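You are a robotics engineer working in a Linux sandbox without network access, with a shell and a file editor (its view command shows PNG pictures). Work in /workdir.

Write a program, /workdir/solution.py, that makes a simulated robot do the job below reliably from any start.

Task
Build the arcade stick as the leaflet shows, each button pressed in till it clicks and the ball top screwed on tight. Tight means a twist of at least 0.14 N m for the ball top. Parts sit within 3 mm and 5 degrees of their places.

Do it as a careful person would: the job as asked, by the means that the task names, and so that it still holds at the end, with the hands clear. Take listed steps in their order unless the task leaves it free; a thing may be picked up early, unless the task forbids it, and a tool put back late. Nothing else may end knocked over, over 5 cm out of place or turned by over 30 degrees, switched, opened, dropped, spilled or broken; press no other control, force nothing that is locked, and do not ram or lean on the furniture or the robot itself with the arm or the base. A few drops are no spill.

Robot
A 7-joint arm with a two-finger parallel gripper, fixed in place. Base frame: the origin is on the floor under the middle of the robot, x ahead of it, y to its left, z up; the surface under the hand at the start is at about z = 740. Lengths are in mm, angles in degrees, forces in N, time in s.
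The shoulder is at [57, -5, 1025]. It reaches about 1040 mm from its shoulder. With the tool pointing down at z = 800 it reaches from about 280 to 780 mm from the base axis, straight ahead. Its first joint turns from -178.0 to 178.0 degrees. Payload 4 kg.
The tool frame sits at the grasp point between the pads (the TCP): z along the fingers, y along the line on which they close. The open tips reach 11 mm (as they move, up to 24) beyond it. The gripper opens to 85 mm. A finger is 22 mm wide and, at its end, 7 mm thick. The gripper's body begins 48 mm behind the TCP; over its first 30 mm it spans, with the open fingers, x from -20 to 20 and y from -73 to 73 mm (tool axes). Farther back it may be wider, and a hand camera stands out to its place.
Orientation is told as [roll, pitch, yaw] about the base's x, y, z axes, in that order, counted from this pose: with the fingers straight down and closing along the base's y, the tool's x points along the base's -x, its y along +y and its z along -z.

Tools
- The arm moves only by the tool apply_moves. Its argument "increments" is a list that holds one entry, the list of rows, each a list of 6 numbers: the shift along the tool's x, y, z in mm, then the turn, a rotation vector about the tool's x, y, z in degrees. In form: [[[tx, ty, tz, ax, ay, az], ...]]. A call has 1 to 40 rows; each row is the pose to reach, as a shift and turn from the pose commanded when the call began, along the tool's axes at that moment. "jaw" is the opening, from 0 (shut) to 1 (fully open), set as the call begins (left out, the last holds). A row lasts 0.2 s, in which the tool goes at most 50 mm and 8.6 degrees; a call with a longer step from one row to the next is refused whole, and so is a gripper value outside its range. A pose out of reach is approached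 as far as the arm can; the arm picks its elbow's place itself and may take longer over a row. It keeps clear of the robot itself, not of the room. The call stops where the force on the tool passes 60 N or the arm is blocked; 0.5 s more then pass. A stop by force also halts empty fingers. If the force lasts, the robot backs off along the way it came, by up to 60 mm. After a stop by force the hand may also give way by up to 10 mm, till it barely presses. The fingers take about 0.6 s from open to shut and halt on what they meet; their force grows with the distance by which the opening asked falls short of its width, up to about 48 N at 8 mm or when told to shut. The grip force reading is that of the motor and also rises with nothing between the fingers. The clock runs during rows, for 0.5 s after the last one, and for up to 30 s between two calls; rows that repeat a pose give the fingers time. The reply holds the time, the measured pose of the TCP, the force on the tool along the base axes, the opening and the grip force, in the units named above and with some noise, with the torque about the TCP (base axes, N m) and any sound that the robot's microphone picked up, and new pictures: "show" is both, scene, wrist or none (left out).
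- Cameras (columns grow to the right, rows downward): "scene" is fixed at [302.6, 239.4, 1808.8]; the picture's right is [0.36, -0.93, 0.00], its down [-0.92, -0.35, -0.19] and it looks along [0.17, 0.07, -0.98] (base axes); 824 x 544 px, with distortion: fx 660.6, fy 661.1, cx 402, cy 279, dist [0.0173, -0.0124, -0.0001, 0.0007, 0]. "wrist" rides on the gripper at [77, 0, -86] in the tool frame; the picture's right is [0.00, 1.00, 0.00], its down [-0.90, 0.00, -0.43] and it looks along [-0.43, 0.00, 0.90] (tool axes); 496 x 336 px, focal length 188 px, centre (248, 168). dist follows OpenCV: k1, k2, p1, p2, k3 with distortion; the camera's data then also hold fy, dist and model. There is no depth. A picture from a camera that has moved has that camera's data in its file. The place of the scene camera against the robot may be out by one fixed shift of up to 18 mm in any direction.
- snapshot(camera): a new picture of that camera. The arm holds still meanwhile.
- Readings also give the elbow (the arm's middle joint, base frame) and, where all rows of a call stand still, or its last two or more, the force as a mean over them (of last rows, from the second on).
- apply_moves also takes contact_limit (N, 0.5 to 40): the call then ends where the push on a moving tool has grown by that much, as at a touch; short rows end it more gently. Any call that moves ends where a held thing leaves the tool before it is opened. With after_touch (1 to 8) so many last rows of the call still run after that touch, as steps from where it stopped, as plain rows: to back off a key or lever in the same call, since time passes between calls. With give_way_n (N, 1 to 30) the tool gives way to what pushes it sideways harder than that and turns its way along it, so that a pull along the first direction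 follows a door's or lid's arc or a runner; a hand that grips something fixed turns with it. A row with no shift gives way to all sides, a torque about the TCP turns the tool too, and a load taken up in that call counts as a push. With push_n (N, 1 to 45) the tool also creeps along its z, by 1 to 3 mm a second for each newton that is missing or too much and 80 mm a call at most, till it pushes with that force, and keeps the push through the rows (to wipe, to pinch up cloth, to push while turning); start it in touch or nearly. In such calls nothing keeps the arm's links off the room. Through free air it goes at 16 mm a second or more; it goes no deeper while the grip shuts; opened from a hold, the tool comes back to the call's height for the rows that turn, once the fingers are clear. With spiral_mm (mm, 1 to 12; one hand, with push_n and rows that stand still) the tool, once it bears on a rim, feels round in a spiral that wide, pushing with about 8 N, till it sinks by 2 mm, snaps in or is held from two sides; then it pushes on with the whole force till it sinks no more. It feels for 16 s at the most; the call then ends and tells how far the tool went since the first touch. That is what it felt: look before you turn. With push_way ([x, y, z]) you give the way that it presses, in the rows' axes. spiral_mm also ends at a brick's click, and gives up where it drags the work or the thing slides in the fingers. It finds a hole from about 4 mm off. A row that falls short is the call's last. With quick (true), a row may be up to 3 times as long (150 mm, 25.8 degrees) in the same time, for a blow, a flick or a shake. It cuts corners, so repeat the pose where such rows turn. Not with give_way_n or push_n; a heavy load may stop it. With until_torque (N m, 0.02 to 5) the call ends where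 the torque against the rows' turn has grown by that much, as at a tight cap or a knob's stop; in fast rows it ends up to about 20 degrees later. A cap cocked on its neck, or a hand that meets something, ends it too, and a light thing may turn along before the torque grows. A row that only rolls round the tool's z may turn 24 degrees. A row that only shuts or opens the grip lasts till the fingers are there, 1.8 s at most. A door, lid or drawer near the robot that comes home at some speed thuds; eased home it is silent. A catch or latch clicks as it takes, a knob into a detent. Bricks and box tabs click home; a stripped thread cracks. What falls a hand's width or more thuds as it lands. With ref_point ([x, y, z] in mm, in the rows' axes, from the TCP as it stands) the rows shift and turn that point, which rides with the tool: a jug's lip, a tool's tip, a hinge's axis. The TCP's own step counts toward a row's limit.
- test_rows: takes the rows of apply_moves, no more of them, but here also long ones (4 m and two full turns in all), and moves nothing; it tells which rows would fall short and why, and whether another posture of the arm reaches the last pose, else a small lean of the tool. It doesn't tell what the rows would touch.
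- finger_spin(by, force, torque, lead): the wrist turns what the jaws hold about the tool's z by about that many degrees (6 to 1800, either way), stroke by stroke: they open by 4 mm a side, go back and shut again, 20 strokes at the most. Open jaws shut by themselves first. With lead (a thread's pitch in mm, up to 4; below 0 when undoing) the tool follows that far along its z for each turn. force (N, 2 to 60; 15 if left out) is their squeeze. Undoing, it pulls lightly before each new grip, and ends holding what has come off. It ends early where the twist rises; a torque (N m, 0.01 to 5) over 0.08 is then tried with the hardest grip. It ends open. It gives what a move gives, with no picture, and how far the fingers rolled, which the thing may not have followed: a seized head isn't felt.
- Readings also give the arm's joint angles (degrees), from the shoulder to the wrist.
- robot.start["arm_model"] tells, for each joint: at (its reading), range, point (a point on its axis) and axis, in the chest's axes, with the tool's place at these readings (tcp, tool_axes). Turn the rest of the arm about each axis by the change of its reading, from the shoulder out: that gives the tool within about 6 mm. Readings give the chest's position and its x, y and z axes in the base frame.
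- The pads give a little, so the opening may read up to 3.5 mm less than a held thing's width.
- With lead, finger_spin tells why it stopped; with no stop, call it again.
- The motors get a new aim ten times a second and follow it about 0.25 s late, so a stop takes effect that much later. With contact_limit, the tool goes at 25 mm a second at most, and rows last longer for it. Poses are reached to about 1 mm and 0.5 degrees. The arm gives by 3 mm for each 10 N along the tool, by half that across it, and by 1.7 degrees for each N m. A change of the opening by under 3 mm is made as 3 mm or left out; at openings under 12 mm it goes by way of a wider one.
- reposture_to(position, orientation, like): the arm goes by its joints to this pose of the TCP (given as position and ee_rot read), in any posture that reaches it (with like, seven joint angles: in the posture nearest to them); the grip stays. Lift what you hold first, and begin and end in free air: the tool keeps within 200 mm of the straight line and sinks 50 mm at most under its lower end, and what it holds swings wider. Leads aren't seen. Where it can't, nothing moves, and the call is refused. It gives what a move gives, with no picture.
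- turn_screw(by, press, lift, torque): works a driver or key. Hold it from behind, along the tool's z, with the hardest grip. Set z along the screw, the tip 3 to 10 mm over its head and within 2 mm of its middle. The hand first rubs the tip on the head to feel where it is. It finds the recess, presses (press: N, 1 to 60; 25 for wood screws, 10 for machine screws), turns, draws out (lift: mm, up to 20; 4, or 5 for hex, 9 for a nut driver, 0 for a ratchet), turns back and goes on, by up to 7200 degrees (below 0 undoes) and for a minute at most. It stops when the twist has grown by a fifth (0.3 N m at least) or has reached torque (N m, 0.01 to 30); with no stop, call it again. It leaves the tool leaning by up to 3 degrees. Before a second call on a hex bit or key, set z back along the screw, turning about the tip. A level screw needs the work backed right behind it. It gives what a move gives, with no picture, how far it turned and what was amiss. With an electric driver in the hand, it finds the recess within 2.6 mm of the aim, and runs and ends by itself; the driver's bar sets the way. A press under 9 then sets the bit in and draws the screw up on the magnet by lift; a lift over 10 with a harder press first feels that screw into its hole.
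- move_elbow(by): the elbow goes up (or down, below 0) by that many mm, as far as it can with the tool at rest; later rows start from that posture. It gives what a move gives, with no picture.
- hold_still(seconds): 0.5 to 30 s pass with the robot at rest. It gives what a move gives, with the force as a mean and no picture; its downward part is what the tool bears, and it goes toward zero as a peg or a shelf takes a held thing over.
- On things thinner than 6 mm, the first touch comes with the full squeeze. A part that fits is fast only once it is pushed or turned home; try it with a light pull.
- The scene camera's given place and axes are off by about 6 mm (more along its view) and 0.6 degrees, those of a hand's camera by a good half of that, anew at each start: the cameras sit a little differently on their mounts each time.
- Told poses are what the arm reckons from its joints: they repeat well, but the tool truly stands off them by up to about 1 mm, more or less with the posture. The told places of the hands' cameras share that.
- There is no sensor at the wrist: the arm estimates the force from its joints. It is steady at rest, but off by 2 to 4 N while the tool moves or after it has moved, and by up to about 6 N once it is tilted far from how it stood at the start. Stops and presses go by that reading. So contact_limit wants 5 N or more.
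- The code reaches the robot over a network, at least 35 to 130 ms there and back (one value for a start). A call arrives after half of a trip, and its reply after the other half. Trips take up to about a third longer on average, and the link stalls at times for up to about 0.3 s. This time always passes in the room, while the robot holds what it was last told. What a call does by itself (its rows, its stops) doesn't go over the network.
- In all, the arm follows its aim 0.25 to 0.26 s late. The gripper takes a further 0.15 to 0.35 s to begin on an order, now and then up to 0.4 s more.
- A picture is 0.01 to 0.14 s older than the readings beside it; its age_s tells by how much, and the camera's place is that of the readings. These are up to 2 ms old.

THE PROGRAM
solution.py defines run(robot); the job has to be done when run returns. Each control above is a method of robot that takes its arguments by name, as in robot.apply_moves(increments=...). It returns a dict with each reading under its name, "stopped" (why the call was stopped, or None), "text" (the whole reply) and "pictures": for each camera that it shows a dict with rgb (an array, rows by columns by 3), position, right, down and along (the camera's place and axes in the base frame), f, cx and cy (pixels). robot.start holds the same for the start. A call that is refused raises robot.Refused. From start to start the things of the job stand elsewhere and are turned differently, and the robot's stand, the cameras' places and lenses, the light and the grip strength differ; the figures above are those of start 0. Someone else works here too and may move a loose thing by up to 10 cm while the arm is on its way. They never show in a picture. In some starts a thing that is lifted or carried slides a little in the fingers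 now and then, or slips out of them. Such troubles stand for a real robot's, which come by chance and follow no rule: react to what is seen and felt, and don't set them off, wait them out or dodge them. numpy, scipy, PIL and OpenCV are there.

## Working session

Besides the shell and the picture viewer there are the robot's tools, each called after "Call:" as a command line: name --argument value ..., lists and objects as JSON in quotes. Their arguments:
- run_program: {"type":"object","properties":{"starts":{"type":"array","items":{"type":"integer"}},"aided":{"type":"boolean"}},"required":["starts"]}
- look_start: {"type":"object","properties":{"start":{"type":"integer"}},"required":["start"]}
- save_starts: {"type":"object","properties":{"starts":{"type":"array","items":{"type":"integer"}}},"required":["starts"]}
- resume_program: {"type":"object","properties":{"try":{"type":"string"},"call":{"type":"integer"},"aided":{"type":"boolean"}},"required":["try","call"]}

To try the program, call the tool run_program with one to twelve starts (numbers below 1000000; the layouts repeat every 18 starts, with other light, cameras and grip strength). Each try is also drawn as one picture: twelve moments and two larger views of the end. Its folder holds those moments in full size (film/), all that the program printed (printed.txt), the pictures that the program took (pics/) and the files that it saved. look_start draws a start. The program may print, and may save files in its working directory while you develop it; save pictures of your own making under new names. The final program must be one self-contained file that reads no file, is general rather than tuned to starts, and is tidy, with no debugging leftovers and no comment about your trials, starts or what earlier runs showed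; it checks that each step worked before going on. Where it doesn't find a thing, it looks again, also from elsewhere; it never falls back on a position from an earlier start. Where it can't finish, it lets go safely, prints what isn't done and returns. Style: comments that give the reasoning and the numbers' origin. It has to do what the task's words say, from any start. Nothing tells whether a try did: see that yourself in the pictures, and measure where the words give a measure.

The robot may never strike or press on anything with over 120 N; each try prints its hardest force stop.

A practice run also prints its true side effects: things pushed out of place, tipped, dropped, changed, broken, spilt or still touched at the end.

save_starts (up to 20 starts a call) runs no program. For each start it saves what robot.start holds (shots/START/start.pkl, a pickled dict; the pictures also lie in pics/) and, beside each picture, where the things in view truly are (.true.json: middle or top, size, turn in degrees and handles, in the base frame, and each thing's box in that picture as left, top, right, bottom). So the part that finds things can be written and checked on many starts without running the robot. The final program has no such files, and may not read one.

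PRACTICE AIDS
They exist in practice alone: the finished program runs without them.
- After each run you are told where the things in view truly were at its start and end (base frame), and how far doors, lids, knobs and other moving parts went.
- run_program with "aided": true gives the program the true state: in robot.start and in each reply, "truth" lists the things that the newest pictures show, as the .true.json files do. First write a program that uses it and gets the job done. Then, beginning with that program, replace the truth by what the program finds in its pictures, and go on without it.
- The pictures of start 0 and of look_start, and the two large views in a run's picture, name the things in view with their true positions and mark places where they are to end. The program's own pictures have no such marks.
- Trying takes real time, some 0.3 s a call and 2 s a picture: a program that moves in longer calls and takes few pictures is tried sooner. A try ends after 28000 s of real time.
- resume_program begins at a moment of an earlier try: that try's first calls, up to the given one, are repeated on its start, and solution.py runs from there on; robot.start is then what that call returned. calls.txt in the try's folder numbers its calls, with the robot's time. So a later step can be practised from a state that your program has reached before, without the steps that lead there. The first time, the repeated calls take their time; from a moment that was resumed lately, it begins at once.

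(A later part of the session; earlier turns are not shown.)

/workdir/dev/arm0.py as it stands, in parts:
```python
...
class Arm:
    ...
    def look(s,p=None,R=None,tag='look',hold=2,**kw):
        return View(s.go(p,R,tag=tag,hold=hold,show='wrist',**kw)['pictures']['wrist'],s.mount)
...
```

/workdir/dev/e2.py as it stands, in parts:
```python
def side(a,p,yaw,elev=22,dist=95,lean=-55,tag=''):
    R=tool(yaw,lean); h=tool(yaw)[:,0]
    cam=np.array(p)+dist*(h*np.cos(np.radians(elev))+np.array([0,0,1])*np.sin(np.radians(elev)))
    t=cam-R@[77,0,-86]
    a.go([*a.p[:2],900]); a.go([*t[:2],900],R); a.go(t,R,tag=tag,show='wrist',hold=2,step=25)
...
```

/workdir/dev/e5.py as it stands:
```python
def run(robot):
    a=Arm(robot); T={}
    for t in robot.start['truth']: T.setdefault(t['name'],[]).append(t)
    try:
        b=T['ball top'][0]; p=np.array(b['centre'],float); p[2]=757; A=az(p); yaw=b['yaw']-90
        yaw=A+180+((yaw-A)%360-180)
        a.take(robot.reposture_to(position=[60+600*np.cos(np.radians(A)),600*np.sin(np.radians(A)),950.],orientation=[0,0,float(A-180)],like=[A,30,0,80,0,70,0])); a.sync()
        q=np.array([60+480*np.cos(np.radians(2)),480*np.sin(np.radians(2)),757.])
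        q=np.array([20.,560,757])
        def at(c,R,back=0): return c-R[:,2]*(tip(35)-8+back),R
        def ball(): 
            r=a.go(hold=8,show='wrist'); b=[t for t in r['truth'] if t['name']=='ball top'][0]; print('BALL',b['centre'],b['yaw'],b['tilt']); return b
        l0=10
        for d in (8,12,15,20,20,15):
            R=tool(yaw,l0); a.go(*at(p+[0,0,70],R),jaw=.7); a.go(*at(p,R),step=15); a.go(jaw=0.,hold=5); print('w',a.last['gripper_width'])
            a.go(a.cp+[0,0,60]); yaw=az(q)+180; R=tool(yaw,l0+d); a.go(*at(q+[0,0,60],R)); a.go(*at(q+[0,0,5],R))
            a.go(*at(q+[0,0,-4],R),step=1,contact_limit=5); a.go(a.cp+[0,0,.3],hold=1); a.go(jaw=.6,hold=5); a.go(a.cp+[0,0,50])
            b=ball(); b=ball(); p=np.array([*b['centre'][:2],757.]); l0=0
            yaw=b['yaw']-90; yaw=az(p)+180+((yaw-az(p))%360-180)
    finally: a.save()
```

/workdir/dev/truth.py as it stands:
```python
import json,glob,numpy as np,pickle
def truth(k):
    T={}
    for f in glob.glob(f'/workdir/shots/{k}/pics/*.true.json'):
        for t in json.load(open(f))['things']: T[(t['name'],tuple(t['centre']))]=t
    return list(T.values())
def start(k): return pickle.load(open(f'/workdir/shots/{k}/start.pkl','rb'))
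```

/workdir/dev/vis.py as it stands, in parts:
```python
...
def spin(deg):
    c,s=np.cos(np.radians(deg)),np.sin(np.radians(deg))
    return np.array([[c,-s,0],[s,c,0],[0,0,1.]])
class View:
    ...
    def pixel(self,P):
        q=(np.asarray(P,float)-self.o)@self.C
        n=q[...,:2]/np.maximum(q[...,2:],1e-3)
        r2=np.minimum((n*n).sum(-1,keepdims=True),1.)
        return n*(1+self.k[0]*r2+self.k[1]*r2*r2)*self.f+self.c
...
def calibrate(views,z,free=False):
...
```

View /workdir/dev/s.png

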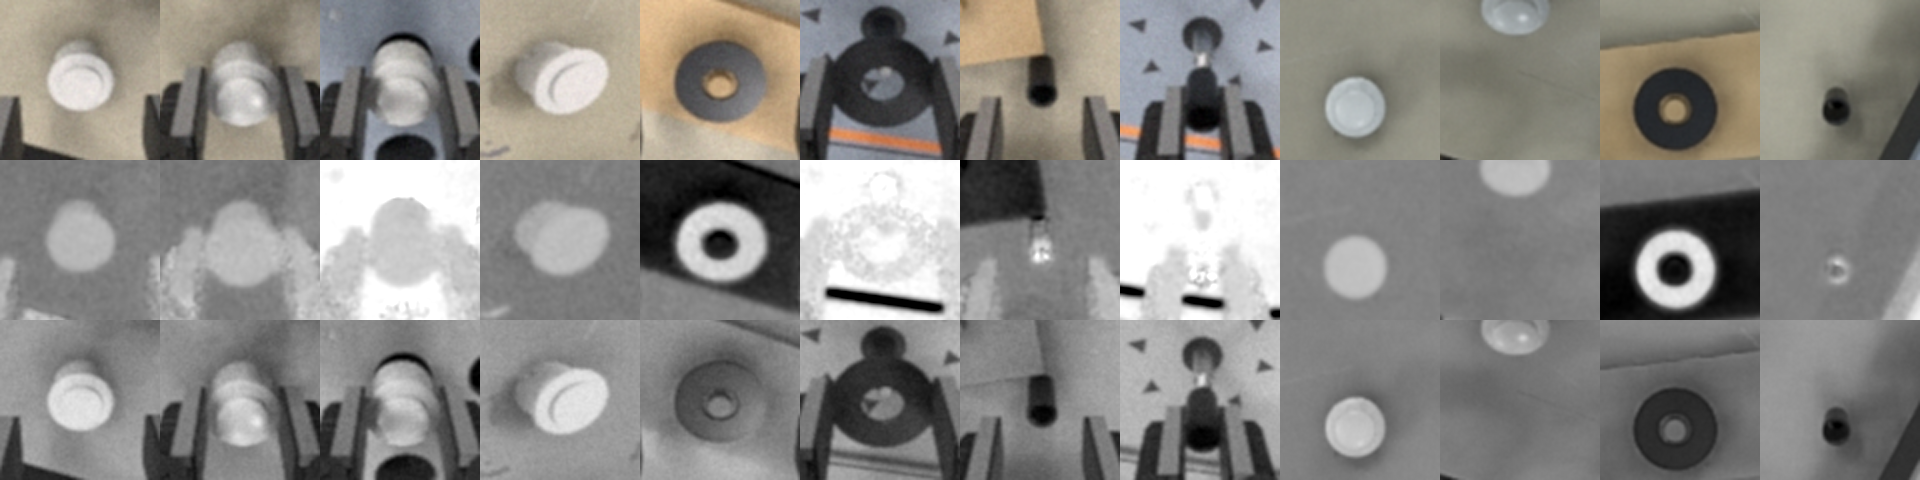

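```bash
cd /workdir && df -h . | tail -1 && cat > dev/t.py <<'E'
exec(open('dev/vis.py').read())
import pickle
np.set_printoptions(precision=2,suppress=True,linewidth=200)
for run in ('006_start0','007_start11','005_start0'):
    L=pickle.load(open(f'runs/{run}/log.pkl','rb'))
    V=[View(r['pictures']['wrist']) for r in L if r['tag']=='cal']
    if not V: continue
    x,e=calibrate(V,792); print(run,x,e)
    gx,gy=np.meshgrid(np.arange(-150,150,.25),np.arange(-100,100,.25)); P=np.dstack([gx,gy,0*gx])@spin(x[9]).T+x[6:9]
    res=[]
    for v in V:
        p=v.pixel(P).astype(np.float32); im=cv2.remap(v.rgb[...,2],p[...,0],p[...,1],cv2.INTER_CUBIC); ok=(p[...,1]<188)&(p[...,1]>3)&(p[...,0]>3)&(p[...,0]<492)
        out=[]
        for k in range(8):
            c=np.array([-92,-12])+32*np.array([np.cos(k*np.pi/4),np.sin(k*np.pi/4)]); w=np.hypot(gx-c[0],gy-c[1])<9
            if not ok[w].all(): continue
            bg=np.percentile(im[w],70); m=w&(im<(bg+im[w].min())/2)
            q=np.c_[gx[m]+92,gy[m]+12]@spin(k*45)[:2,:2]; res.append([k,*q.mean(0),m.sum()/16,q[:,0].min(),q[:,0].max(),np.ptp(q[:,1])])
        ys=[]
        for xx in range(-130,131,65):
            i=int((xx+150)*4); col=im[:,i-8:i+8].mean(1); s=slice(int((100-77)*4),int((100-69)*4))
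            if ok[s,i].all(): ys.append((xx,-77+np.gradient(col[s]).argmax()/4))
        print(ys)
    res=np.array(res)
    for k in range(8):
        if (res[:,0]==k).any(): print(np.median(res[res[:,0]==k],0),(res[:,0]==k).sum())
L=pickle.load(open(f'runs/006_start0/log.pkl','rb'))
for r in L[::6]:
    if r.get('pictures'):
        im=r['pictures']['wrist']['rgb'].astype(float)+1; a=np.log(im[...,0]/im[...,1]); b=np.log(im[...,2]/im[...,1]); m=(abs(a-.04)<.07)&(abs(b+.13)<.09)&(im[...,1]>80)
        m2=(b>.08)&(b<.3)&(a<-.03)&(a>-.2)&(im[...,1]>80)
        print(r['tag'],np.median(a[m]).round(3),np.median(b[m]).round(3),np.median(im[...,1][m]),m.sum(),np.median(a[m2]).round(3),np.median(b[m2]).round(3),np.median(im[...,1][m2]))
E
python dev/t.py 2>/dev/null
```

```text
/dev/vda        252G  1.7G   80G   3% /
006_start0 [ -2.64   0.51  -2.87   0.21   0.31   0.05 430.46 388.39 789.99 -44.45   0.1    0.07] 0.16698785235221078
[]
[(0, np.float64(-74.25)), (65, np.float64(-74.5)), (130, np.float64(-74.25))]
[]
[(-65, np.float64(-74.25)), (0, np.float64(-74.5)), (65, np.float64(-74.25))]
[]
[ 0.   31.51 -0.19 30.06 28.75 36.    6.25] 3
[ 1.   31.47 -0.01 32.   28.64 36.06  6.54] 3
[ 2.   31.59  0.41 32.38 28.75 36.    6.75] 3
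[ 3.   31.8   0.41 30.38 28.99 36.24  6.36] 3
[ 4.   32.14  0.4  26.94 29.5  36.25  5.75] 3
[ 5.   29.29 -2.52 95.81 23.16 39.24 11.84] 1
[ 6.   32.23 -0.07 27.44 29.5  36.    6.  ] 1
[ 7.   31.7  -0.24 26.62 29.17 35.36  6.01] 1
007_start11 [  2.25   5.35   0.7   -0.3   -0.41   0.35 361.19 389.33 790.66 -45.46   0.21   0.21] 0.13680211165589212
[]
[(65, np.float64(-74.5)), (130, np.float64(-74.25))]
[]
[(0, np.float64(-74.5)), (65, np.float64(-74.5))]
[(-130, np.float64(-74.25)), (-65, np.float64(-74.0)), (0, np.float64(-75.5))]
[ 0.   31.43 -0.08 32.25 28.75 36.    6.75] 3
[ 1.   31.56  0.11 34.94 28.64 36.77  6.89] 3
[ 2.   31.66  0.28 33.12 29.   36.25  6.75] 3
[ 3.   31.8   0.38 33.12 28.99 36.59  6.89] 3
[ 4.   32.13  0.48 29.5  29.25 36.75  6.25] 3
[ 5.   31.79 -1.3  37.5  25.28 36.95 11.14] 3
[ 6.   31.88 -0.41 32.19 29.25 36.25  6.75] 3
[ 7.   31.55 -0.18 32.5  28.81 36.24  6.89] 3
005_start0 [ -2.58   0.44  -2.82   0.22   0.28   0.07 430.52 388.46 789.92 -44.48   0.12   0.08] 0.16937321837762678
[]
[(65, np.float64(-74.5)), (130, np.float64(-74.25))]
[]
[(-65, np.float64(-74.75)), (0, np.float64(-74.75)), (65, np.float64(-74.25))]
[]
[ 0.   31.42 -0.19 30.12 28.75 35.75  6.25] 3
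[ 1.   31.45  0.04 31.94 28.64 36.06  6.54] 3
[ 2.   31.62  0.49 31.88 28.75 36.    6.5 ] 3
[ 3.   31.82  0.41 30.   29.17 35.89  6.54] 3
[ 4.   32.09  0.48 27.12 29.5  36.5   5.75] 3
[ 5.   29.4  -2.28 92.62 23.16 39.42 11.31] 1
[ 6.   32.2   0.04 27.06 29.5  35.75  5.75] 1
[ 7.   31.65 -0.26 27.19 29.17 35.36  6.19] 1
start 0.059 -0.121 168.0 46327 -0.048 0.093 144.0
cal 0.059 -0.117 158.0 32074 -0.04 0.085 150.0
closed 0.058 -0.118 178.0 90100 -0.041 0.086 160.0
over 0.057 -0.119 161.0 111196 -0.04 0.087 161.0
shut 0.059 -0.121 172.0 105775 -0.036 0.082 142.0
shut 0.059 -0.117 179.0 104474 -0.038 0.084 159.0
shut 0.058 -0.122 182.0 129851 nan nan nan
on 0.058 -0.115 176.0 56308 -0.042 0.085 148.0
spun 0.057 -0.116 192.0 53291 -0.041 0.085 147.0
```

```bash
mkdir -p /workdir/src && cd /workdir && cat > src/a_head.py <<'E'
"""Builds the arcade stick as its leaflet shows.

The case is found by its pattern of holes, and a few views of those holes calibrate the hand
camera. The leaflet gives the colour of each big button. Every part is then looked at from close
by, stood up or brought nearer if need be, gripped, lined up with its place by another picture,
put in and made fast. A step that fails is begun again from a fresh look.

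Lengths are in mm, angles in degrees and forces in N. A pose is (position, rotation matrix) in the
base frame. Sizes of things were measured from pictures, grip widths and touches.
"""
from dataclasses import dataclass, field
from itertools import combinations, product

import cv2
import numpy as np
from scipy import ndimage
from scipy.optimize import least_squares, minimize
from scipy.spatial.transform import Rotation

UP = np.array([0.0, 0.0, 1.0])
TABLE_GUESS = 740.0     # from the robot's description; the calibration refines it

# The case, in its own frame: origin in the middle of the panel, the stripe on the -y side.
CASE_HALF = np.array([150.0, 100.0])
CASE_HEIGHT = 52.0
# In the leaflet's order: the three small holes, the back row, the front row.
HOLES = np.array([(25, 72, 0), (63, 72, 0), (101, 72, 0),
                  (-12, 4, 0), (25, 18, 0), (63, 18, 0), (101, 12, 0),
                  (-12, -38, 0), (25, -24, 0), (63, -24, 0), (101, -30, 0)], float)
HOLE_RADII = np.array([11.4] * 3 + [14.3] * 8)
SHAFT = np.array([-92.0, -12.0, 0.0])
STUD_TOP = 36.0         # the threaded end of the shaft, over the panel
SEATED_TOP = 7.0        # the top of a button that has clicked in, over the panel
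BALL_SEAT = 44.0        # the middle of the ball over the panel once it is screwed home

# The leaflet is an A3 sheet on a stand. Sheet coordinates: u to the right from the middle of its
# lower edge, v up the sheet.
SHEET_HALF, SHEET_LENGTH, SHEET_LEAN = 210.0, 297.0, 28.0
PLAN_MIDDLE, PLAN_SCALE = np.array([100.0, 44.5]), 0.343    # its picture "from above"
DARK_PRINTS = ([(49, 10), (152, 10), (152, 79), (49, 79)],
               [(-141, 88), (-43, 69), (-63, 13), (-159, 33)])

# Colours as (log red/green, log blue/green), less the same for the table top. That takes out
# both the brightness and the camera's colour cast.
TINTS = {'red': (1.05, 0.10), 'yellow': (0.10, -1.04), 'green': (-0.86, -0.44),
         'blue': (-0.68, 0.66)}


@dataclass
class Shape:
    """A part as a stack of rings (radius, height), heights counted from where it is gripped."""
    rings: np.ndarray
    bite: float         # how far the fingertips reach past that place
    area: tuple         # the least and most that it shows from any side, in mm2, with slack

    @property
    def width(self):
        return 2 * self.rings[:, 0].max()

    def rest(self, axis):
        """The height of the gripping place when the part rests with its axis this way."""
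        slant = np.hypot(axis[0], axis[1])
        return (self.rings[:, 0] * slant - self.rings[:, 1] * axis[2]).max()


def button_shape(barrel, flange, plunger, area):
    return Shape(np.array([(barrel, -19.1), (flange, -1.6), (flange, 1.6), (plunger, 5.4)]), 5, area)


LATITUDES = np.radians(np.linspace(-70.5, 90, 15))      # the ball has a flat round its thread
SHAPES = {colour: button_shape(14.1, 16.5, 12.0, (450, 1400)) for colour in TINTS}
SHAPES.update(
    white=button_shape(11.1, 13.5, 9.3, (330, 1000)),
    sleeve=Shape(np.array([(6.35, -20.0), (6.35, 6.0)]), 4, (80, 520)),
    washer=Shape(np.array([(18.2, -1.0), (18.2, 1.0)]), 4, (400, 1400)),
    ball=Shape(17.5 * np.c_[np.cos(LATITUDES), np.sin(LATITUDES)], 8, (450, 1400)))
LOOKS = {kind: 'red' if kind == 'ball' else kind for kind in SHAPES}


class Unfinished(Exception):
    """The job can't go on."""


class Mishap(Exception):
    """This attempt went wrong; the step can be begun again."""


# ---------------------------------------------------------------------------- geometry

def turn(vector):
    return Rotation.from_rotvec(vector, degrees=True).as_matrix()


def turn_vector(matrix):
    return Rotation.from_matrix(matrix).as_rotvec(degrees=True)


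def spin(angle):
    c, s = np.cos(np.radians(angle)), np.sin(np.radians(angle))
    return np.array([[c, -s, 0], [s, c, 0], [0, 0, 1.0]])


def norm(vector):
    return np.linalg.norm(vector, axis=-1)


def unit(vector):
    return vector / np.maximum(norm(vector), 1e-9)[..., None]


def angle_between(a, b):
    return np.degrees(np.arctan2(norm(np.cross(a, b)), np.dot(a, b)))


def heading(vector):
    return np.degrees(np.arctan2(vector[1], vector[0]))


def swing(a, b):
    """The shortest turn that takes direction a to direction b."""
    return turn(unit(np.cross(a, b) + [1e-12, 0, 0]) * angle_between(a, b))


def apart(a, b):
    """Distance as seen from above."""
    return norm((a - b)[..., :2])


def circle(count):
    angles = np.linspace(0, 2 * np.pi, count, endpoint=False)
    return np.c_[np.cos(angles), np.sin(angles), np.zeros(count)]


def place(frame, points):
    """Points of a level frame (x, y, z, yaw) in the base frame."""
    return np.asarray(points, float) @ spin(frame[3]).T + frame[:3]


def local(frame, points):
    return (np.asarray(points, float) - frame[:3]) @ spin(frame[3])


def on_sheet(leaflet, uv):
    """Sheet coordinates in the base frame. The leaflet's own x points away from its reader."""
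    u, v = np.moveaxis(np.asarray(uv, float), -1, 0)
    lean = np.radians(SHEET_LEAN)
    return place(leaflet, np.stack([v * np.sin(lean), -u, v * np.cos(lean)], -1))


E
cat > src/b_see.py <<'E'
# ---------------------------------------------------------------------------- seeing

class View:
    """A picture with its camera. The mount is the camera's error: a shift and a turn."""

    def __init__(self, picture, mount=np.zeros(6)):
        self.rgb = picture['rgb'].astype(np.float32)
        self.size = np.array(self.rgb.shape[1::-1])
        left, _, right = np.linalg.svd(np.array([picture[k] for k in ('right', 'down', 'along')]).T)
        self.told = np.array(picture['position'], float), left @ right
        self.focal = np.array([picture['f'], picture.get('fy', picture['f'])])
        self.centre = np.array([picture['cx'], picture['cy']]) - 0.5
        self.barrel = picture.get('dist', [0.0])[0]
        self.remount(mount)
        log = np.log(cv2.GaussianBlur(self.rgb, (0, 0), 0.7) + 4)
        self.tone = np.dstack([log[..., 0] - log[..., 1], log[..., 2] - log[..., 1], log[..., 1]])

    def remount(self, mount):
        origin, axes = self.told
        self.origin, self.axes = origin + axes @ mount[:3], axes @ turn(mount[3:6])

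    def pixel(self, points):
        q = (points - self.origin) @ self.axes
        n = q[..., :2] / np.maximum(q[..., 2:], 1e-3)
        return n * (1 + self.barrel * np.minimum(norm(n), 1)[..., None] ** 2) * self.focal + self.centre

    def ray(self, pixels):
        n = (np.asarray(pixels, float) - self.centre) / self.focal
        n = n / (1 + self.barrel * norm(n)[..., None] ** 2)
        return unit(np.concatenate([n, np.ones_like(n[..., :1])], -1) @ self.axes.T)

    def on_plane(self, pixels, z):
        ray = self.ray(pixels)
        return self.origin + ray * (z - self.origin[2]) / np.minimum(ray[..., 2:], -1e-3)

    def shows(self, pixels):
        return ((pixels > 2) & (pixels < self.size - 3)).all(-1)

    def sample(self, image, points):
        """The image at a 2-D array of base-frame points; NaN outside the picture."""
        return cv2.remap(image, self.pixel(points).astype(np.float32), None, cv2.INTER_LINEAR,
                         borderValue=(np.nan,) * 3)

    def balance(self, tint):
        """Counts colour and brightness from those of the table top."""
        self.tone[..., :2] -= tint
        table = (abs(self.tone[..., :2]) < 0.03).all(-1) & (self.rgb[..., 1] > 70)
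        self.tone[..., 2] -= np.median(self.tone[table, 2]) if table.sum() > 500 else np.log(170)
        return self


def table_tint(views, case):
    """The commonest colour on the table round the case, as this camera shows it."""
    spots = np.stack([radius * circle(200) for radius in range(190, 420, 8)])
    spots = place(case, spots - CASE_HEIGHT * UP)
    tone = np.concatenate([view.sample(view.tone, spots).reshape(-1, 3) for view in views])
    tone = tone[tone[:, 2] > np.log(75)]
    # The top is beige under any lamp, which rules out the bluish panel.
    counts, a, b = np.histogram2d(tone[:, 0], tone[:, 1],
                                  [np.arange(-0.1, 0.2, 0.005), np.arange(-0.3, 0.04, 0.005)])
    i, j = np.unravel_index(ndimage.gaussian_filter(counts, 2).argmax(), counts.shape)
    return np.array([a[i], b[j]]) + 0.0025


def likeness(view, look):
    """An image that is above 0 where the picture shows this kind of surface.

    Each bound lies about half-way to the colour next to it, so that 0 falls on the outline.
    """
    a, b, light = np.moveaxis(view.tone, -1, 0)
    if look in TINTS:
        tint = np.array(TINTS[look]) / norm(TINTS[look]) ** 2
        along, across = a * tint[0] + b * tint[1], abs(a * tint[1] - b * tint[0])
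        bounds = [along - 0.38, 0.5 * along - across, light + 2.3]
    elif look == 'white':       # (-0.04, 0.11): bluer than the table, less so than the panel
        burnt_out = (view.rgb.min(-1) - 246) / 200
        return np.maximum(np.min([b - 0.055, 0.165 - b, a + 0.085, 0.03 - a, light + 0.5], 0), burnt_out)
    elif look == 'washer':      # black, but with a sheen that can be as light as the table
        return np.maximum(np.min([b - 0.04, 0.03 - a, a + 0.2, 0.3 - light], 0), (-0.9 - light) / 4)
    elif look == 'sleeve':      # black and narrow: judged against what lies round it
        round_it = cv2.morphologyEx(light, cv2.MORPH_CLOSE, np.ones((25, 25), np.uint8))
        bounds = [round_it - light - 0.55, 0.45 - np.hypot(a, b)]
    elif look == 'wood':        # (0.09, -0.10)
        bounds = [a - b - 0.1, 0.4 - a + b, a - 0.03, light + 0.7]
    elif look == 'panel':       # (-0.10, 0.20)
        bounds = [b - a - 0.2, 0.5 - b + a, light + 0.8]
    else:                       # the table, shadows included
        bounds = [0.045 - abs(a), 0.055 - abs(b), light + 0.8]
    return np.min(bounds, 0)


def patches(mask, least):
    """The pixels (column, row) of each connected patch of at least so many."""
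    _, labels, stats, _ = cv2.connectedComponentsWithStats(mask.astype(np.uint8), connectivity=4)
    for label, (x, y, w, h, area) in enumerate(stats):
        if label and area >= least:
            yield np.argwhere(labels[y:y + h, x:x + w] == label)[:, ::-1] + (x, y)


def find_case(view, z):
    """The rough frame of the case from its holes, empty or with buttons in them, or None."""
    light = view.tone[..., 2]
    masks = [light < cv2.morphologyEx(light, cv2.MORPH_CLOSE, np.ones((45, 45), np.uint8)) - 0.75]
    masks[0] &= norm(view.tone[..., :2]) < 0.7
    masks += [likeness(view, colour) > 0.15 for colour in TINTS]
    spots = []
    for pixels in (p for mask in masks for p in patches(mask, 25) if len(p) < 2500):
        points = view.on_plane(pixels, z)[:, :2]
        least, most = 4 * np.sqrt(abs(np.linalg.eigvalsh(np.cov(points.T))))
        if least > 14 and most < 42:
            spots.append(points.mean(0) @ [1, 1j])
    # As complex numbers, two spots taken for two holes give the turn by one division.
    spots, holes = np.array(spots), HOLES[:, :2] @ [1, 1j]
    best, gaps = 6.3, None      # most of the eleven holes have to agree
    for p, q, (i, j) in product(spots, spots, ((3, 6), (7, 10), (0, 2), (4, 6), (8, 10), (0, 8), (2, 10))):
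        factor = (q - p) / (holes[j] - holes[i])
        if abs(abs(factor) - 1) < 0.07:
            gap = abs((p + factor * (holes - holes[i]))[:, None] - spots)
            score = np.maximum(1 - (gap.min(1) / 6) ** 2, 0).sum()
            if score > best:
                best, gaps = score, gap
    if gaps is None:
        return None
    met = gaps.min(1) < 6
    holes, spots = holes[met], spots[gaps.argmin(1)[met]]
    factor = np.exp(1j * np.angle(np.vdot(holes - holes.mean(), spots - spots.mean())))
    middle = spots.mean() - factor * holes.mean()
    return np.array([middle.real, middle.imag, z, np.degrees(np.angle(factor))])


def panel_marks(empty):
    """Points on the edges of the empty holes and the print, with normals from dark to light."""
    points = [HOLES[i] + HOLE_RADII[i] * circle(24) for i in empty]
    normals = [circle(24) for _ in empty]
    corners = np.array([(29.0, -3.9, 0), (37.4, 0, 0), (29.0, 3.9, 0)])     # an arrow by the shaft
    sides = np.roll(corners, -1, 0) - corners
    for angle, share in product(range(0, 360, 45), (0.4, 0.6)):
        points.append((corners + share * sides) @ spin(angle).T + SHAFT - (0.3, 0.3, 0))
        normals.append(unit(np.cross(sides, UP)) @ spin(angle).T)
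    points.append([(x, -74.3, 0) for x in range(-140, 141, 10)])            # the stripe's upper edge
    normals.append([(0, 1, 0)] * 29)
    return np.concatenate(points), np.concatenate(normals)


def find_edges(view, points, normals, span):
    """Where the picture gets lighter along each normal: pixels, their normals, and which hold."""
    pixels = view.pixel(points)
    along = unit(view.pixel(points + 0.1 * np.cross(UP, normals)) - pixels)
    across = np.c_[along[:, 1], -along[:, 0]]
    across *= np.sign(((view.pixel(points + 0.1 * normals) - pixels) * across).sum(1))[:, None]
    steps = np.arange(-span, span + 0.1, 0.25)
    lines = (pixels[:, None] + steps[:, None] * across[:, None]).astype(np.float32)
    # Blue is the channel in which the orange stripe is as dark as the holes.
    profiles = cv2.remap(view.rgb[..., 2], lines, None, cv2.INTER_CUBIC, borderMode=cv2.BORDER_REPLICATE)
    slopes = 4 * ndimage.gaussian_filter1d(profiles, 2, axis=1, order=1, mode='nearest')
    peak = slopes[:, 1:-1].argmax(1) + 1
    before, top, after = (slopes[np.arange(len(peak)), peak + k] for k in (-1, 0, 1))
    between = 0.5 * (before - after) / np.minimum(before - 2 * top + after, -1e-6)
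    return pixels + (steps[peak] + between / 4)[:, None] * across, across, (top > 8) & (abs(between) < 0.6)


def over_fingers(view, pixels, holding):
    """Which pixels of a hand picture neither the fingers nor a held part can cover."""
    beside = abs(pixels[:, 0] - view.centre[0]) > 32
    return view.shows(pixels) & (pixels[:, 1] < np.where(beside | (not holding), 186, 165))


def calibrate(views, cases):
    """The hand camera's mount and the case's frame, from the holes in differently turned views."""
    points, normals = panel_marks(range(len(HOLES)))
    points, normals = points[:24 * len(HOLES)], normals[:24 * len(HOLES)]
    guess = np.r_[np.zeros(6), cases[0], 0.0]       # the last number: how much blur widens a hole

    def misses(x):
        # The given error of the mount keeps what the views can't tell from drifting.
        found = [x[:3] / 6, x[3:6] / 0.6, [(x[8] - cases[0][2]) / 5]]
        for view, (pixels, across, good) in zip(views, edges):
            view.remount(x[:6])
            model = view.pixel(place(x[6:10], points + x[10] * normals))
            found.append(((model - pixels) * across).sum(1)[good])
        return np.concatenate(found)

    frames = cases
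    for span in (4, 3, 2, 2):
        edges = []
        for view, frame in zip(views, frames):
            view.remount(guess[:6])
            rims = place(frame, points)
            pixels, across, good = find_edges(view, rims, normals @ spin(frame[3]).T, span)
            edges.append((pixels, across, good & over_fingers(view, view.pixel(rims), False)))
        guess = least_squares(misses, guess, loss='soft_l1', f_scale=0.3).x
        frames = [guess[6:10]] * len(views)
    return guess[:6], guess[6:10], np.median(abs(misses(guess)))


def track_case(view, case, empty, spot, holding):
    """The frame of the case, refined by the marks near a spot on it; None if they don't fit."""
    points, normals = panel_marks(empty)
    weights = 60 / (60 + apart(points, spot))
    shift = np.zeros(3)

    def frame(x):
        yaw = case[3] + x[2]
        return np.r_[place(case, spot) + (x[0], x[1], 0) - spin(yaw) @ spot, yaw]

    def misses(x):
        return ((view.pixel(place(frame(x), points)) - pixels) * across).sum(1)

    for span in (5, 3, 2):
        marks = place(frame(shift), points)
        seen = over_fingers(view, view.pixel(marks), holding)
        pixels, across, good = find_edges(view, marks, normals @ spin(frame(shift)[3]).T, span)
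        good &= seen
        shift = least_squares(lambda x: np.r_[(misses(x) * weights)[good], x / (10, 10, 2)], shift,
                              loss='cauchy', f_scale=0.1 * span).x
    fitting = good & (abs(misses(shift)) < 0.8)
    near = seen & (apart(points, spot) < 40)
    # The marks at the spot itself have to fit, not only the like ones beside it.
    if fitting[near].sum() < max(10, 0.55 * near.sum()) or fitting.sum() < 0.55 * seen.sum():
        return None
    return frame(shift)


def sheet_template():
    """Sheet coordinates over the leaflet's lowest row of pictures, and 1 where that is dark."""
    grid = np.dstack(np.meshgrid(np.arange(-200, 201, 4.0), np.arange(2, 95, 4.0)))
    depth = [[max(cv2.pointPolygonTest(np.float32(shape), tuple(p), True) for shape in DARK_PRINTS)
              for p in row] for row in grid]
    return grid, np.clip(0.5 + np.float32(depth) / 4, 0, 1)


def find_leaflet(view, case, guess=None):
    """The leaflet's frame and how well it fits (up to 1), by its two dark pictures."""
    grid, dark = sheet_template()
    shade = cv2.GaussianBlur(-view.rgb.min(-1), (0, 0), 0.7)
    if guess is None:
        # It stands on the table behind the case, facing the robot more or less.
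        best = -1
        strip = np.dstack(np.meshgrid(np.arange(-600, 601, 4.0), grid[:, 0, 1]))
        for yaw, behind in product(azimuth(case) + np.arange(-48, 49, 4), range(90, 500, 8)):
            frame = np.r_[place(np.r_[case[:3], yaw], (behind, 0, -CASE_HEIGHT)), yaw]
            seen = np.nan_to_num(view.sample(shade, on_sheet(frame, strip)), nan=-128)
            scores = cv2.matchTemplate(seen, dark, cv2.TM_CCOEFF_NORMED)[0]
            if scores.max() > best:
                best, guess = scores.max(), np.r_[on_sheet(frame, (4 * scores.argmax() - 400, 0)), yaw]

    def misfit(x):
        seen = view.sample(shade, on_sheet(guess + (x[0], x[1], 0, x[2] / 3), grid))
        shown = np.isfinite(seen)
        return -np.corrcoef(seen[shown], dark[shown])[0, 1] if dark[shown].sum() > 300 else 1.0

    fit = minimize(misfit, np.zeros(3), method='Nelder-Mead',
                   options={'initial_simplex': np.r_[np.zeros((1, 3)), 8 * np.eye(3)], 'xatol': 0.1})
    return guess + (fit.x[0], fit.x[1], 0, fit.x[2] / 3), -fit.fun


def read_colours(view, leaflet):
    """The colours of the eight big buttons in the picture "from above"; None if unclear."""
    dots = PLAN_MIDDLE + PLAN_SCALE * HOLES[3:, None, :2] + 2 * circle(8)[:, :2]
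    scores = [np.median(view.sample(likeness(view, colour), on_sheet(leaflet, dots)), 1) for colour in TINTS]
    colours = [list(TINTS)[i] for i in np.argmax(scores, 0)]
    clear = np.max(scores, 0).min() > -0.1 and all(colours.count(colour) == 2 for colour in TINTS)
    return colours if clear else None


@dataclass(eq=False)
class Part:
    """A loose part. Its place is that of the spot where it is gripped."""
    look: str
    at: np.ndarray
    floor: float                    # the height of what it rests on
    outlines: list                  # (camera place, rays along its outline) for each view
    kind: str = None                # known once its shape has been fitted
    axis: np.ndarray = field(default_factory=UP.copy)

    @property
    def shape(self):
        return SHAPES[self.kind or self.look]

    @property
    def seen_from(self):
        return norm(self.outlines[-1][0] - self.at)


def trace(view, image, pixels):
    """Rays along the outline of a patch, to a quarter of a pixel."""
    low, high = np.maximum(pixels.min(0) - 3, 0), pixels.max(0) + 4
    piece = image[low[1]:high[1], low[0]:high[0]].astype(np.float32)
    own = np.zeros(piece.shape, bool)
    own[tuple((pixels - low).T[::-1])] = True
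    piece = np.where(own, abs(piece), -abs(piece))
    fine = np.argwhere(cv2.resize(piece, None, fx=4, fy=4) > 0)[:, ::-1]
    return view.ray(low + (cv2.convexHull(fine.astype(np.int32))[:, 0] - 1.5) / 4)


def outline_misses(part, shape, at, axis, widening):
    """How far the shape's outline passes the seen ones, in 32 directions for each view."""
    rims = shape.rings[:, :1, None] * circle(36) + shape.rings[:, 1:, None] * UP
    points = rims.reshape(-1, 3) @ swing(UP, axis).T + at
    found = []
    for origin, rays in part.outlines:
        frame = swing(UP, unit(rays.mean(0)))
        reach = [(q[:, :2] / q[:, 2:] @ circle(32)[:, :2].T).max(0)
                 for q in ((points - origin) @ frame, rays @ frame)]
        found.append((reach[0] - reach[1]) * norm(at - origin) + widening)
    return np.concatenate(found)


def fit_part(part):
    """Sets the part's kind, place and axis to those that explain its outlines best.

    Returns the misfit in mm and by how much the next best explanation is worse.
    """
    fits = []
    for kind in (k for k in SHAPES if LOOKS[k] == part.look):
        shape = SHAPES[kind]
        tilts = {'ball': [0], 'washer': [0], 'sleeve': [0, 90]}.get(kind, [0, 84, 180])
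        for tilt in tilts:
            def pose(x):
                axis = spin(x[3]) @ turn((0, tilt, 0)) @ UP
                return np.array([x[0], x[1], part.floor + shape.rest(axis)]), axis

            def misses(x):
                return np.r_[outline_misses(part, shape, *pose(x), x[2]), 3 * x[2]]

            fit = min((least_squares(misses, [*part.at[:2], 0, way], loss='soft_l1', f_scale=0.4, max_nfev=25)
                       for way in (range(0, 360, 90) if tilt % 180 else [0])), key=lambda f: f.cost)
            # Parts mostly stand; lying ones have one more freedom, which flatters them.
            fits.append((np.sqrt(2 * fit.cost / len(fit.fun)) + 0.1 * (tilt > 0), kind, *pose(fit.x)))
    fits.sort(key=lambda f: f[0])
    misfit, part.kind, part.at, part.axis = fits[0]
    return misfit, fits[1][0] - misfit if len(fits) > 1 else np.inf


def find_thread(view, ball):
    """The direction from the ball's middle to its threaded hole and how clearly it shows."""
    red = cv2.GaussianBlur(view.rgb[..., 0], (0, 0), 0.8)
    size = norm(view.pixel(ball + 6 * view.axes[:, 0]) - view.pixel(ball))     # the hole is 6 mm wide
    disc = cv2.getStructuringElement(cv2.MORPH_ELLIPSE, (2 * int(size) + 1,) * 2)
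    darkness = 1 - red / cv2.morphologyEx(red, cv2.MORPH_CLOSE, disc)
    facing = unit(view.origin - ball)
    slants = np.radians(np.arange(0, 72, 2))[:, None, None]
    ways = (np.sin(slants) * circle(120) + np.cos(slants) * UP) @ swing(UP, facing).T
    seen = np.nan_to_num(view.sample(darkness, ball + 16.5 * ways))
    weights = np.maximum(seen - 0.6 * seen.max(), 0) * np.sin(slants[..., 0] + 0.02)
    way = unit((ways * weights[..., None]).sum((0, 1)))
    return way, seen.max()


E
```

```text
(no output)
```

```bash
cd /workdir && cat > src/c_world.py <<'E'
# ---------------------------------------------------------------------------- the table

def box_distance(points, half):
    """Distance to a box that has its top at the origin and goes down without end."""
    beyond = np.concatenate([abs(points[..., :2]) - half, points[..., 2:]], -1)
    return norm(np.maximum(beyond, 0)) + np.minimum(beyond.max(-1), 0)


class World:
    """What has been seen on the table so far."""
    CELLS = np.dstack([*np.mgrid[-900:1100:10, -1000:1000:10], np.zeros((200, 200))])

    def __init__(self, case):
        self.case = case
        self.table = case[2] - CASE_HEIGHT
        self.leaflet = None
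        self.block = None       # the wooden block on whose middle peg the washer lies
        self.parts = []
        self.filled = {}        # hole -> kind of the button in it
        self.wanted = set(LOOKS.values())
        self.bare = np.zeros(self.CELLS.shape[:2], bool)     # cells seen to be table top

    @property
    def empty(self):
        return [hole for hole in range(len(HOLES)) if hole not in self.filled]

    def leaflet_distance(self, points):
        if self.leaflet is None:
            return np.full(points.shape[:-1], np.inf)
        x, y, z = np.moveaxis(local(self.leaflet, points), -1, 0)
        c, s = np.cos(np.radians(SHEET_LEAN)), np.sin(np.radians(SHEET_LEAN))
        # The stand is about 200 deep; 8 mm are kept for the error of the fit.
        return np.max([z * s - x * c, abs(y) - SHEET_HALF, z - SHEET_LENGTH * c, x - 200], 0) - 8

    def clearance(self, points, ignoring=None):
        """The least distance from the points to anything that stands on the table, or to it."""
        gaps = [points[:, 2] - self.table, self.leaflet_distance(points),
                box_distance(local(self.case, points), CASE_HALF)]
        posts = [(*place(self.case, SHAFT + STUD_TOP * UP), 7)]
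        posts += [(*place(self.case, HOLES[i] + SEATED_TOP * UP), HOLE_RADII[i]) for i in self.filled]
        posts += [(*part.at[:2], part.at[2] + part.shape.rest(-part.axis), part.shape.width / 2 + 2)
                  for part in self.parts if part is not ignoring]
        if self.block is not None:
            gaps.append(box_distance(local(self.block, points), (90, 30)))
            posts += [(*place(self.block, (x, 0, 13)), 5) for x in (-60, 60)]
        posts = np.array(posts)
        low = points[points[:, 2] < posts[:, 2].max() + 40, None]
        if len(low):
            beside, above = apart(low, posts[:, :3]) - posts[:, 3], low[..., 2] - posts[:, 2]
            gaps.append(np.where((beside > 0) & (above > 0), np.hypot(beside, above), np.maximum(beside, above)))
        return min(gap.min() for gap in gaps)

    def sightings(self, view, opening):
        """The loose parts in a picture. The opening is None for the scene camera."""
        grounds = {look: likeness(view, look) > 0 for look in ('table', 'wood', 'panel')}
        for look in sorted(self.wanted):
            image, shape = likeness(view, look), SHAPES[look]
            mask = ndimage.binary_opening(image > 0, np.ones((3, 3)))
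            for pixels in patches(mask, 15):
                if len(pixels) > 8000 or not view.shows(pixels).all():
                    continue
                if opening is not None:     # a patch that may be, or touch, a finger
                    aside = abs(pixels[:, 0] - view.centre[0]) > 1.39 * (opening / 2 - 2)
                    if (aside & (pixels[:, 1] > 184)).any():
                        continue
                middle = pixels.mean(0)
                rim = cv2.convexHull(pixels.astype(np.int32))[:, 0] - middle
                ways = circle(24)[:, :2]
                ring = ways * ((rim @ ways.T).max(0) + 3)[:, None] + middle
                ring = tuple(np.clip(ring.round().astype(int), 0, view.size - 1).T[::-1])
                share = {ground: where[ring].mean() for ground, where in grounds.items()}
                hollow = not mask[tuple(middle.round().astype(int)[::-1])]
                on_panel = local(self.case, view.on_plane(middle, self.case[2] + 4))
                if (abs(on_panel[:2]) < CASE_HALF).all():
                    floor, ground = self.case[2], share['panel']
                    fixed = [HOLES[i] for i in self.filled]
                    if look in ('sleeve', 'washer'):
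                        fixed = [*HOLES, SHAFT]
                    if fixed and apart(np.array(fixed), on_panel).min() < 15:
                        continue
                elif look == 'washer' and share['wood'] > 0.3:      # the peg holds it 21 mm up
                    floor, ground = self.table + 21, 1
                else:
                    floor, ground = self.table, share['table'] + min(share['wood'], 0.3)
                # The middle of a standing part's outline is about half its height up.
                at = view.on_plane(middle, floor + np.ptp(shape.rings[:, 1]) / 2)
                reach = norm(at - view.origin)
                area = len(pixels) * (reach / view.focal[0]) ** 2 * (view.ray(middle) @ view.axes[:, 2]) ** 3
                sight = np.linspace(view.origin, at, 60)
                if (ground > 0.45 and shape.area[0] < area < shape.area[1]
                        and (look in TINTS or hollow == (look == 'washer'))
                        and 230 < apart(at, SHOULDER) < 980 and apart(at, self.case[:3]) < 700
                        and self.leaflet_distance(sight).min() > -8):
                    at[2] = floor + shape.rest(UP)
                    yield Part(look, at, floor, [(view.origin, trace(view, image, pixels))])

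    def note(self, view, opening=None):
        """Adds what a picture shows, and returns the parts that it shows."""
        cells = self.CELLS + self.table * UP
        self.bare |= view.sample(likeness(view, 'table'), cells) > 0
        for pixels in patches(likeness(view, 'wood') > 0, 400):
            middle, sides, yaw = cv2.minAreaRect(np.float32(view.on_plane(pixels, self.table + 12)[:, :2]))
            if abs(max(sides) - 183) < 15 and abs(min(sides) - 63) < 15:
                self.block = np.array([*middle, self.table + 12, yaw + 90 * (sides[1] > sides[0])])
        seen = list(self.sightings(view, opening))
        for part in seen:
            known = [old for old in self.parts if apart(old.at, part.at) < 22]
            # Of two sightings of one part, the nearer one is kept.
            if not any(old.look == part.look and old.seen_from < part.seen_from for old in known):
                self.parts = [old for old in self.parts if old not in known] + [part]
        return seen

    def clear_spots(self, part):
        """Places for setting a part down, well inside the table and the arm's reach, best first."""
        inside = 10 * ndimage.distance_transform_edt(ndimage.binary_fill_holes(self.bare))
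        cells = self.CELLS[(inside > 65) & (abs(apart(self.CELLS, SHOULDER) - 530) < 120)][::3]
        cells = cells + self.table * UP
        others = np.array([p.at for p in self.parts if p is not part] + [place(self.case, SHAFT)])
        room = [apart(cells[:, None], others).min(1) - 18, self.leaflet_distance(cells) - 30,
                box_distance(local(self.case, cells + CASE_HEIGHT * UP), CASE_HALF) - 20]
        if self.block is not None:
            room.append(box_distance(local(self.block, cells), (90, 30)))
        score = np.minimum(np.min(room, 0), 90) - 0.06 * apart(cells, part.at) \
            - 0.1 * abs(apart(cells, SHOULDER) - 530)
        return cells[np.argsort(-score)]


E
cat > src/d_arm.py <<'E'
# ---------------------------------------------------------------------------- the arm

# Link lengths from robot.start["arm_model"]; the shoulder lies on the first joint's axis.
SHOULDER = np.array([60.0, 0.0, 1025.0])
UPPER_ARM, FOREARM, HAND = 420.8, 314.3, 309.5
POINTING_DOWN = np.diag([-1.0, 1.0, -1.0])
FULL_OPENING = 85.0
HALF_FINGER = 11.0


def azimuth(point):
    return heading(point[:2] - SHOULDER[:2])


def tool_axes(point, twist=0.0, lean=0.0):
    """Fingers down, the camera outward turned by the twist, the tips leaning toward the camera."""
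    return spin(azimuth(point) + 180 + twist) @ POINTING_DOWN @ turn((0, lean, 0))


def fingertip(opening):
    """How far the tips reach past the TCP: they swing on links 57.5 mm long."""
    return np.sqrt(57.5 ** 2 - (opening / 2 - 5.5) ** 2) - 32.1


def hand_points(opening):
    """Points that fill out the hand, in the tool frame."""
    half, tip = opening / 2, fingertip(opening)
    boxes = [((-11, 11), (half, half + 7), (tip - 16, tip), 8),             # a fingertip
             ((-11, 11), (half, half + 12), (tip - 36, tip - 24), 8),
             ((-20, 20), (half, half + 14), (tip - 50, tip - 40), 14),      # its links
             ((-13, 13), (half + 14, half + 32), (tip - 58, tip - 46), 14),
             ((-20, 20), (0, min(half + 45, 73)), (-78, -50), 15),          # the body
             ((-58, 40), (0, 30), (-125, -75), 20),
             ((62, 102), (0, 16), (-118, -80), 16),                         # the camera
             ((-46, 70), (0, 47), (-200, -140), 30),                        # the wrist
             ((-46, 46), (0, 46), (-330, -230), 46)]
    points = np.array([p for *sides, step in boxes for p in product(
        *(np.linspace(a, b, int(np.ceil((b - a) / step)) + 1) for a, b in sides))])
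    return np.r_[points, points * (1, -1, 1)]


def strain(pose):
    """How awkward a pose is with the elbow up: 0 at best, infinite where it can't be held."""
    at, axes = pose
    wrist = at - HAND * axes[:, 2] - SHOULDER
    reach = norm(wrist)
    if not 262 < reach < 726:       # the elbow's stop, and 9 mm short of a straight arm
        return np.inf
    slope = np.arccos(wrist[2] / reach) + np.arccos((reach ** 2 + FOREARM ** 2 - UPPER_ARM ** 2) / (2 * reach * FOREARM))
    forearm = np.sin(slope) * unit(wrist * (1, 1, 0)) + np.cos(slope) * UP
    bend = angle_between(forearm, axes[:, 2])
    roll = angle_between(np.cross(axes[:, 2], forearm), axes[:, 1])
    # Joint 6 ends at 117 degrees and joint 7 at 175; a straight wrist makes joints 5 and 7 whirl.
    if not 22 < bend < 112 or roll > 145:
        return np.inf
    return (roll / 110) ** 2 + (max(reach - 705, 0) / 12) ** 2


def posture(pose):
    """A pose as six numbers between which the arm can move without winding up its wrist."""
    at, axes = pose
    turned = spin(-azimuth(at) - 180) @ axes @ POINTING_DOWN
    lean = swing(UP, turned[:, 2])
    return np.r_[at, heading((lean.T @ turned)[:, 0]), turn_vector(lean)[:2]]


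def route(start, goal, stride):
    """Poses along the straight line to the goal, each within one row of the one before."""
    first, last = posture(start), posture(goal)
    count = max(1, int(np.ceil(norm(goal[0] - start[0]) / stride)))
    while True:
        poses = [(x[:3], spin(azimuth(x) + 180) @ turn((*x[4:], 0)) @ spin(x[3]) @ POINTING_DOWN)
                 for x in np.linspace(first, last, count + 1)]
        widest = max(norm(turn_vector(a[1].T @ b[1])) for a, b in zip(poses, poses[1:]))
        if widest < 8.3:            # a row may turn by 8.6 degrees
            return poses[1:]
        count = max(count + 1, int(count * widest / 8.3))


class Arm:
    """The robot's calls, in terms of poses in the base frame."""

    def __init__(self, robot):
        self.robot = robot
        self.grip = None        # the opening at which the fingers hold a part
        self.clicked = False
        self.take(robot.start)

    @property
    def pose(self):
        return self.at, self.axes

    def take(self, reply):
        self.reply = reply
        self.at = np.array(reply['position'], float)
        self.axes = Rotation.from_euler('xyz', reply['ee_rot'], degrees=True).as_matrix() @ POINTING_DOWN
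        self.opening = reply['gripper_width']
        self.clicked |= any(word in str(reply.get('heard')) for word in ('snap', 'click'))
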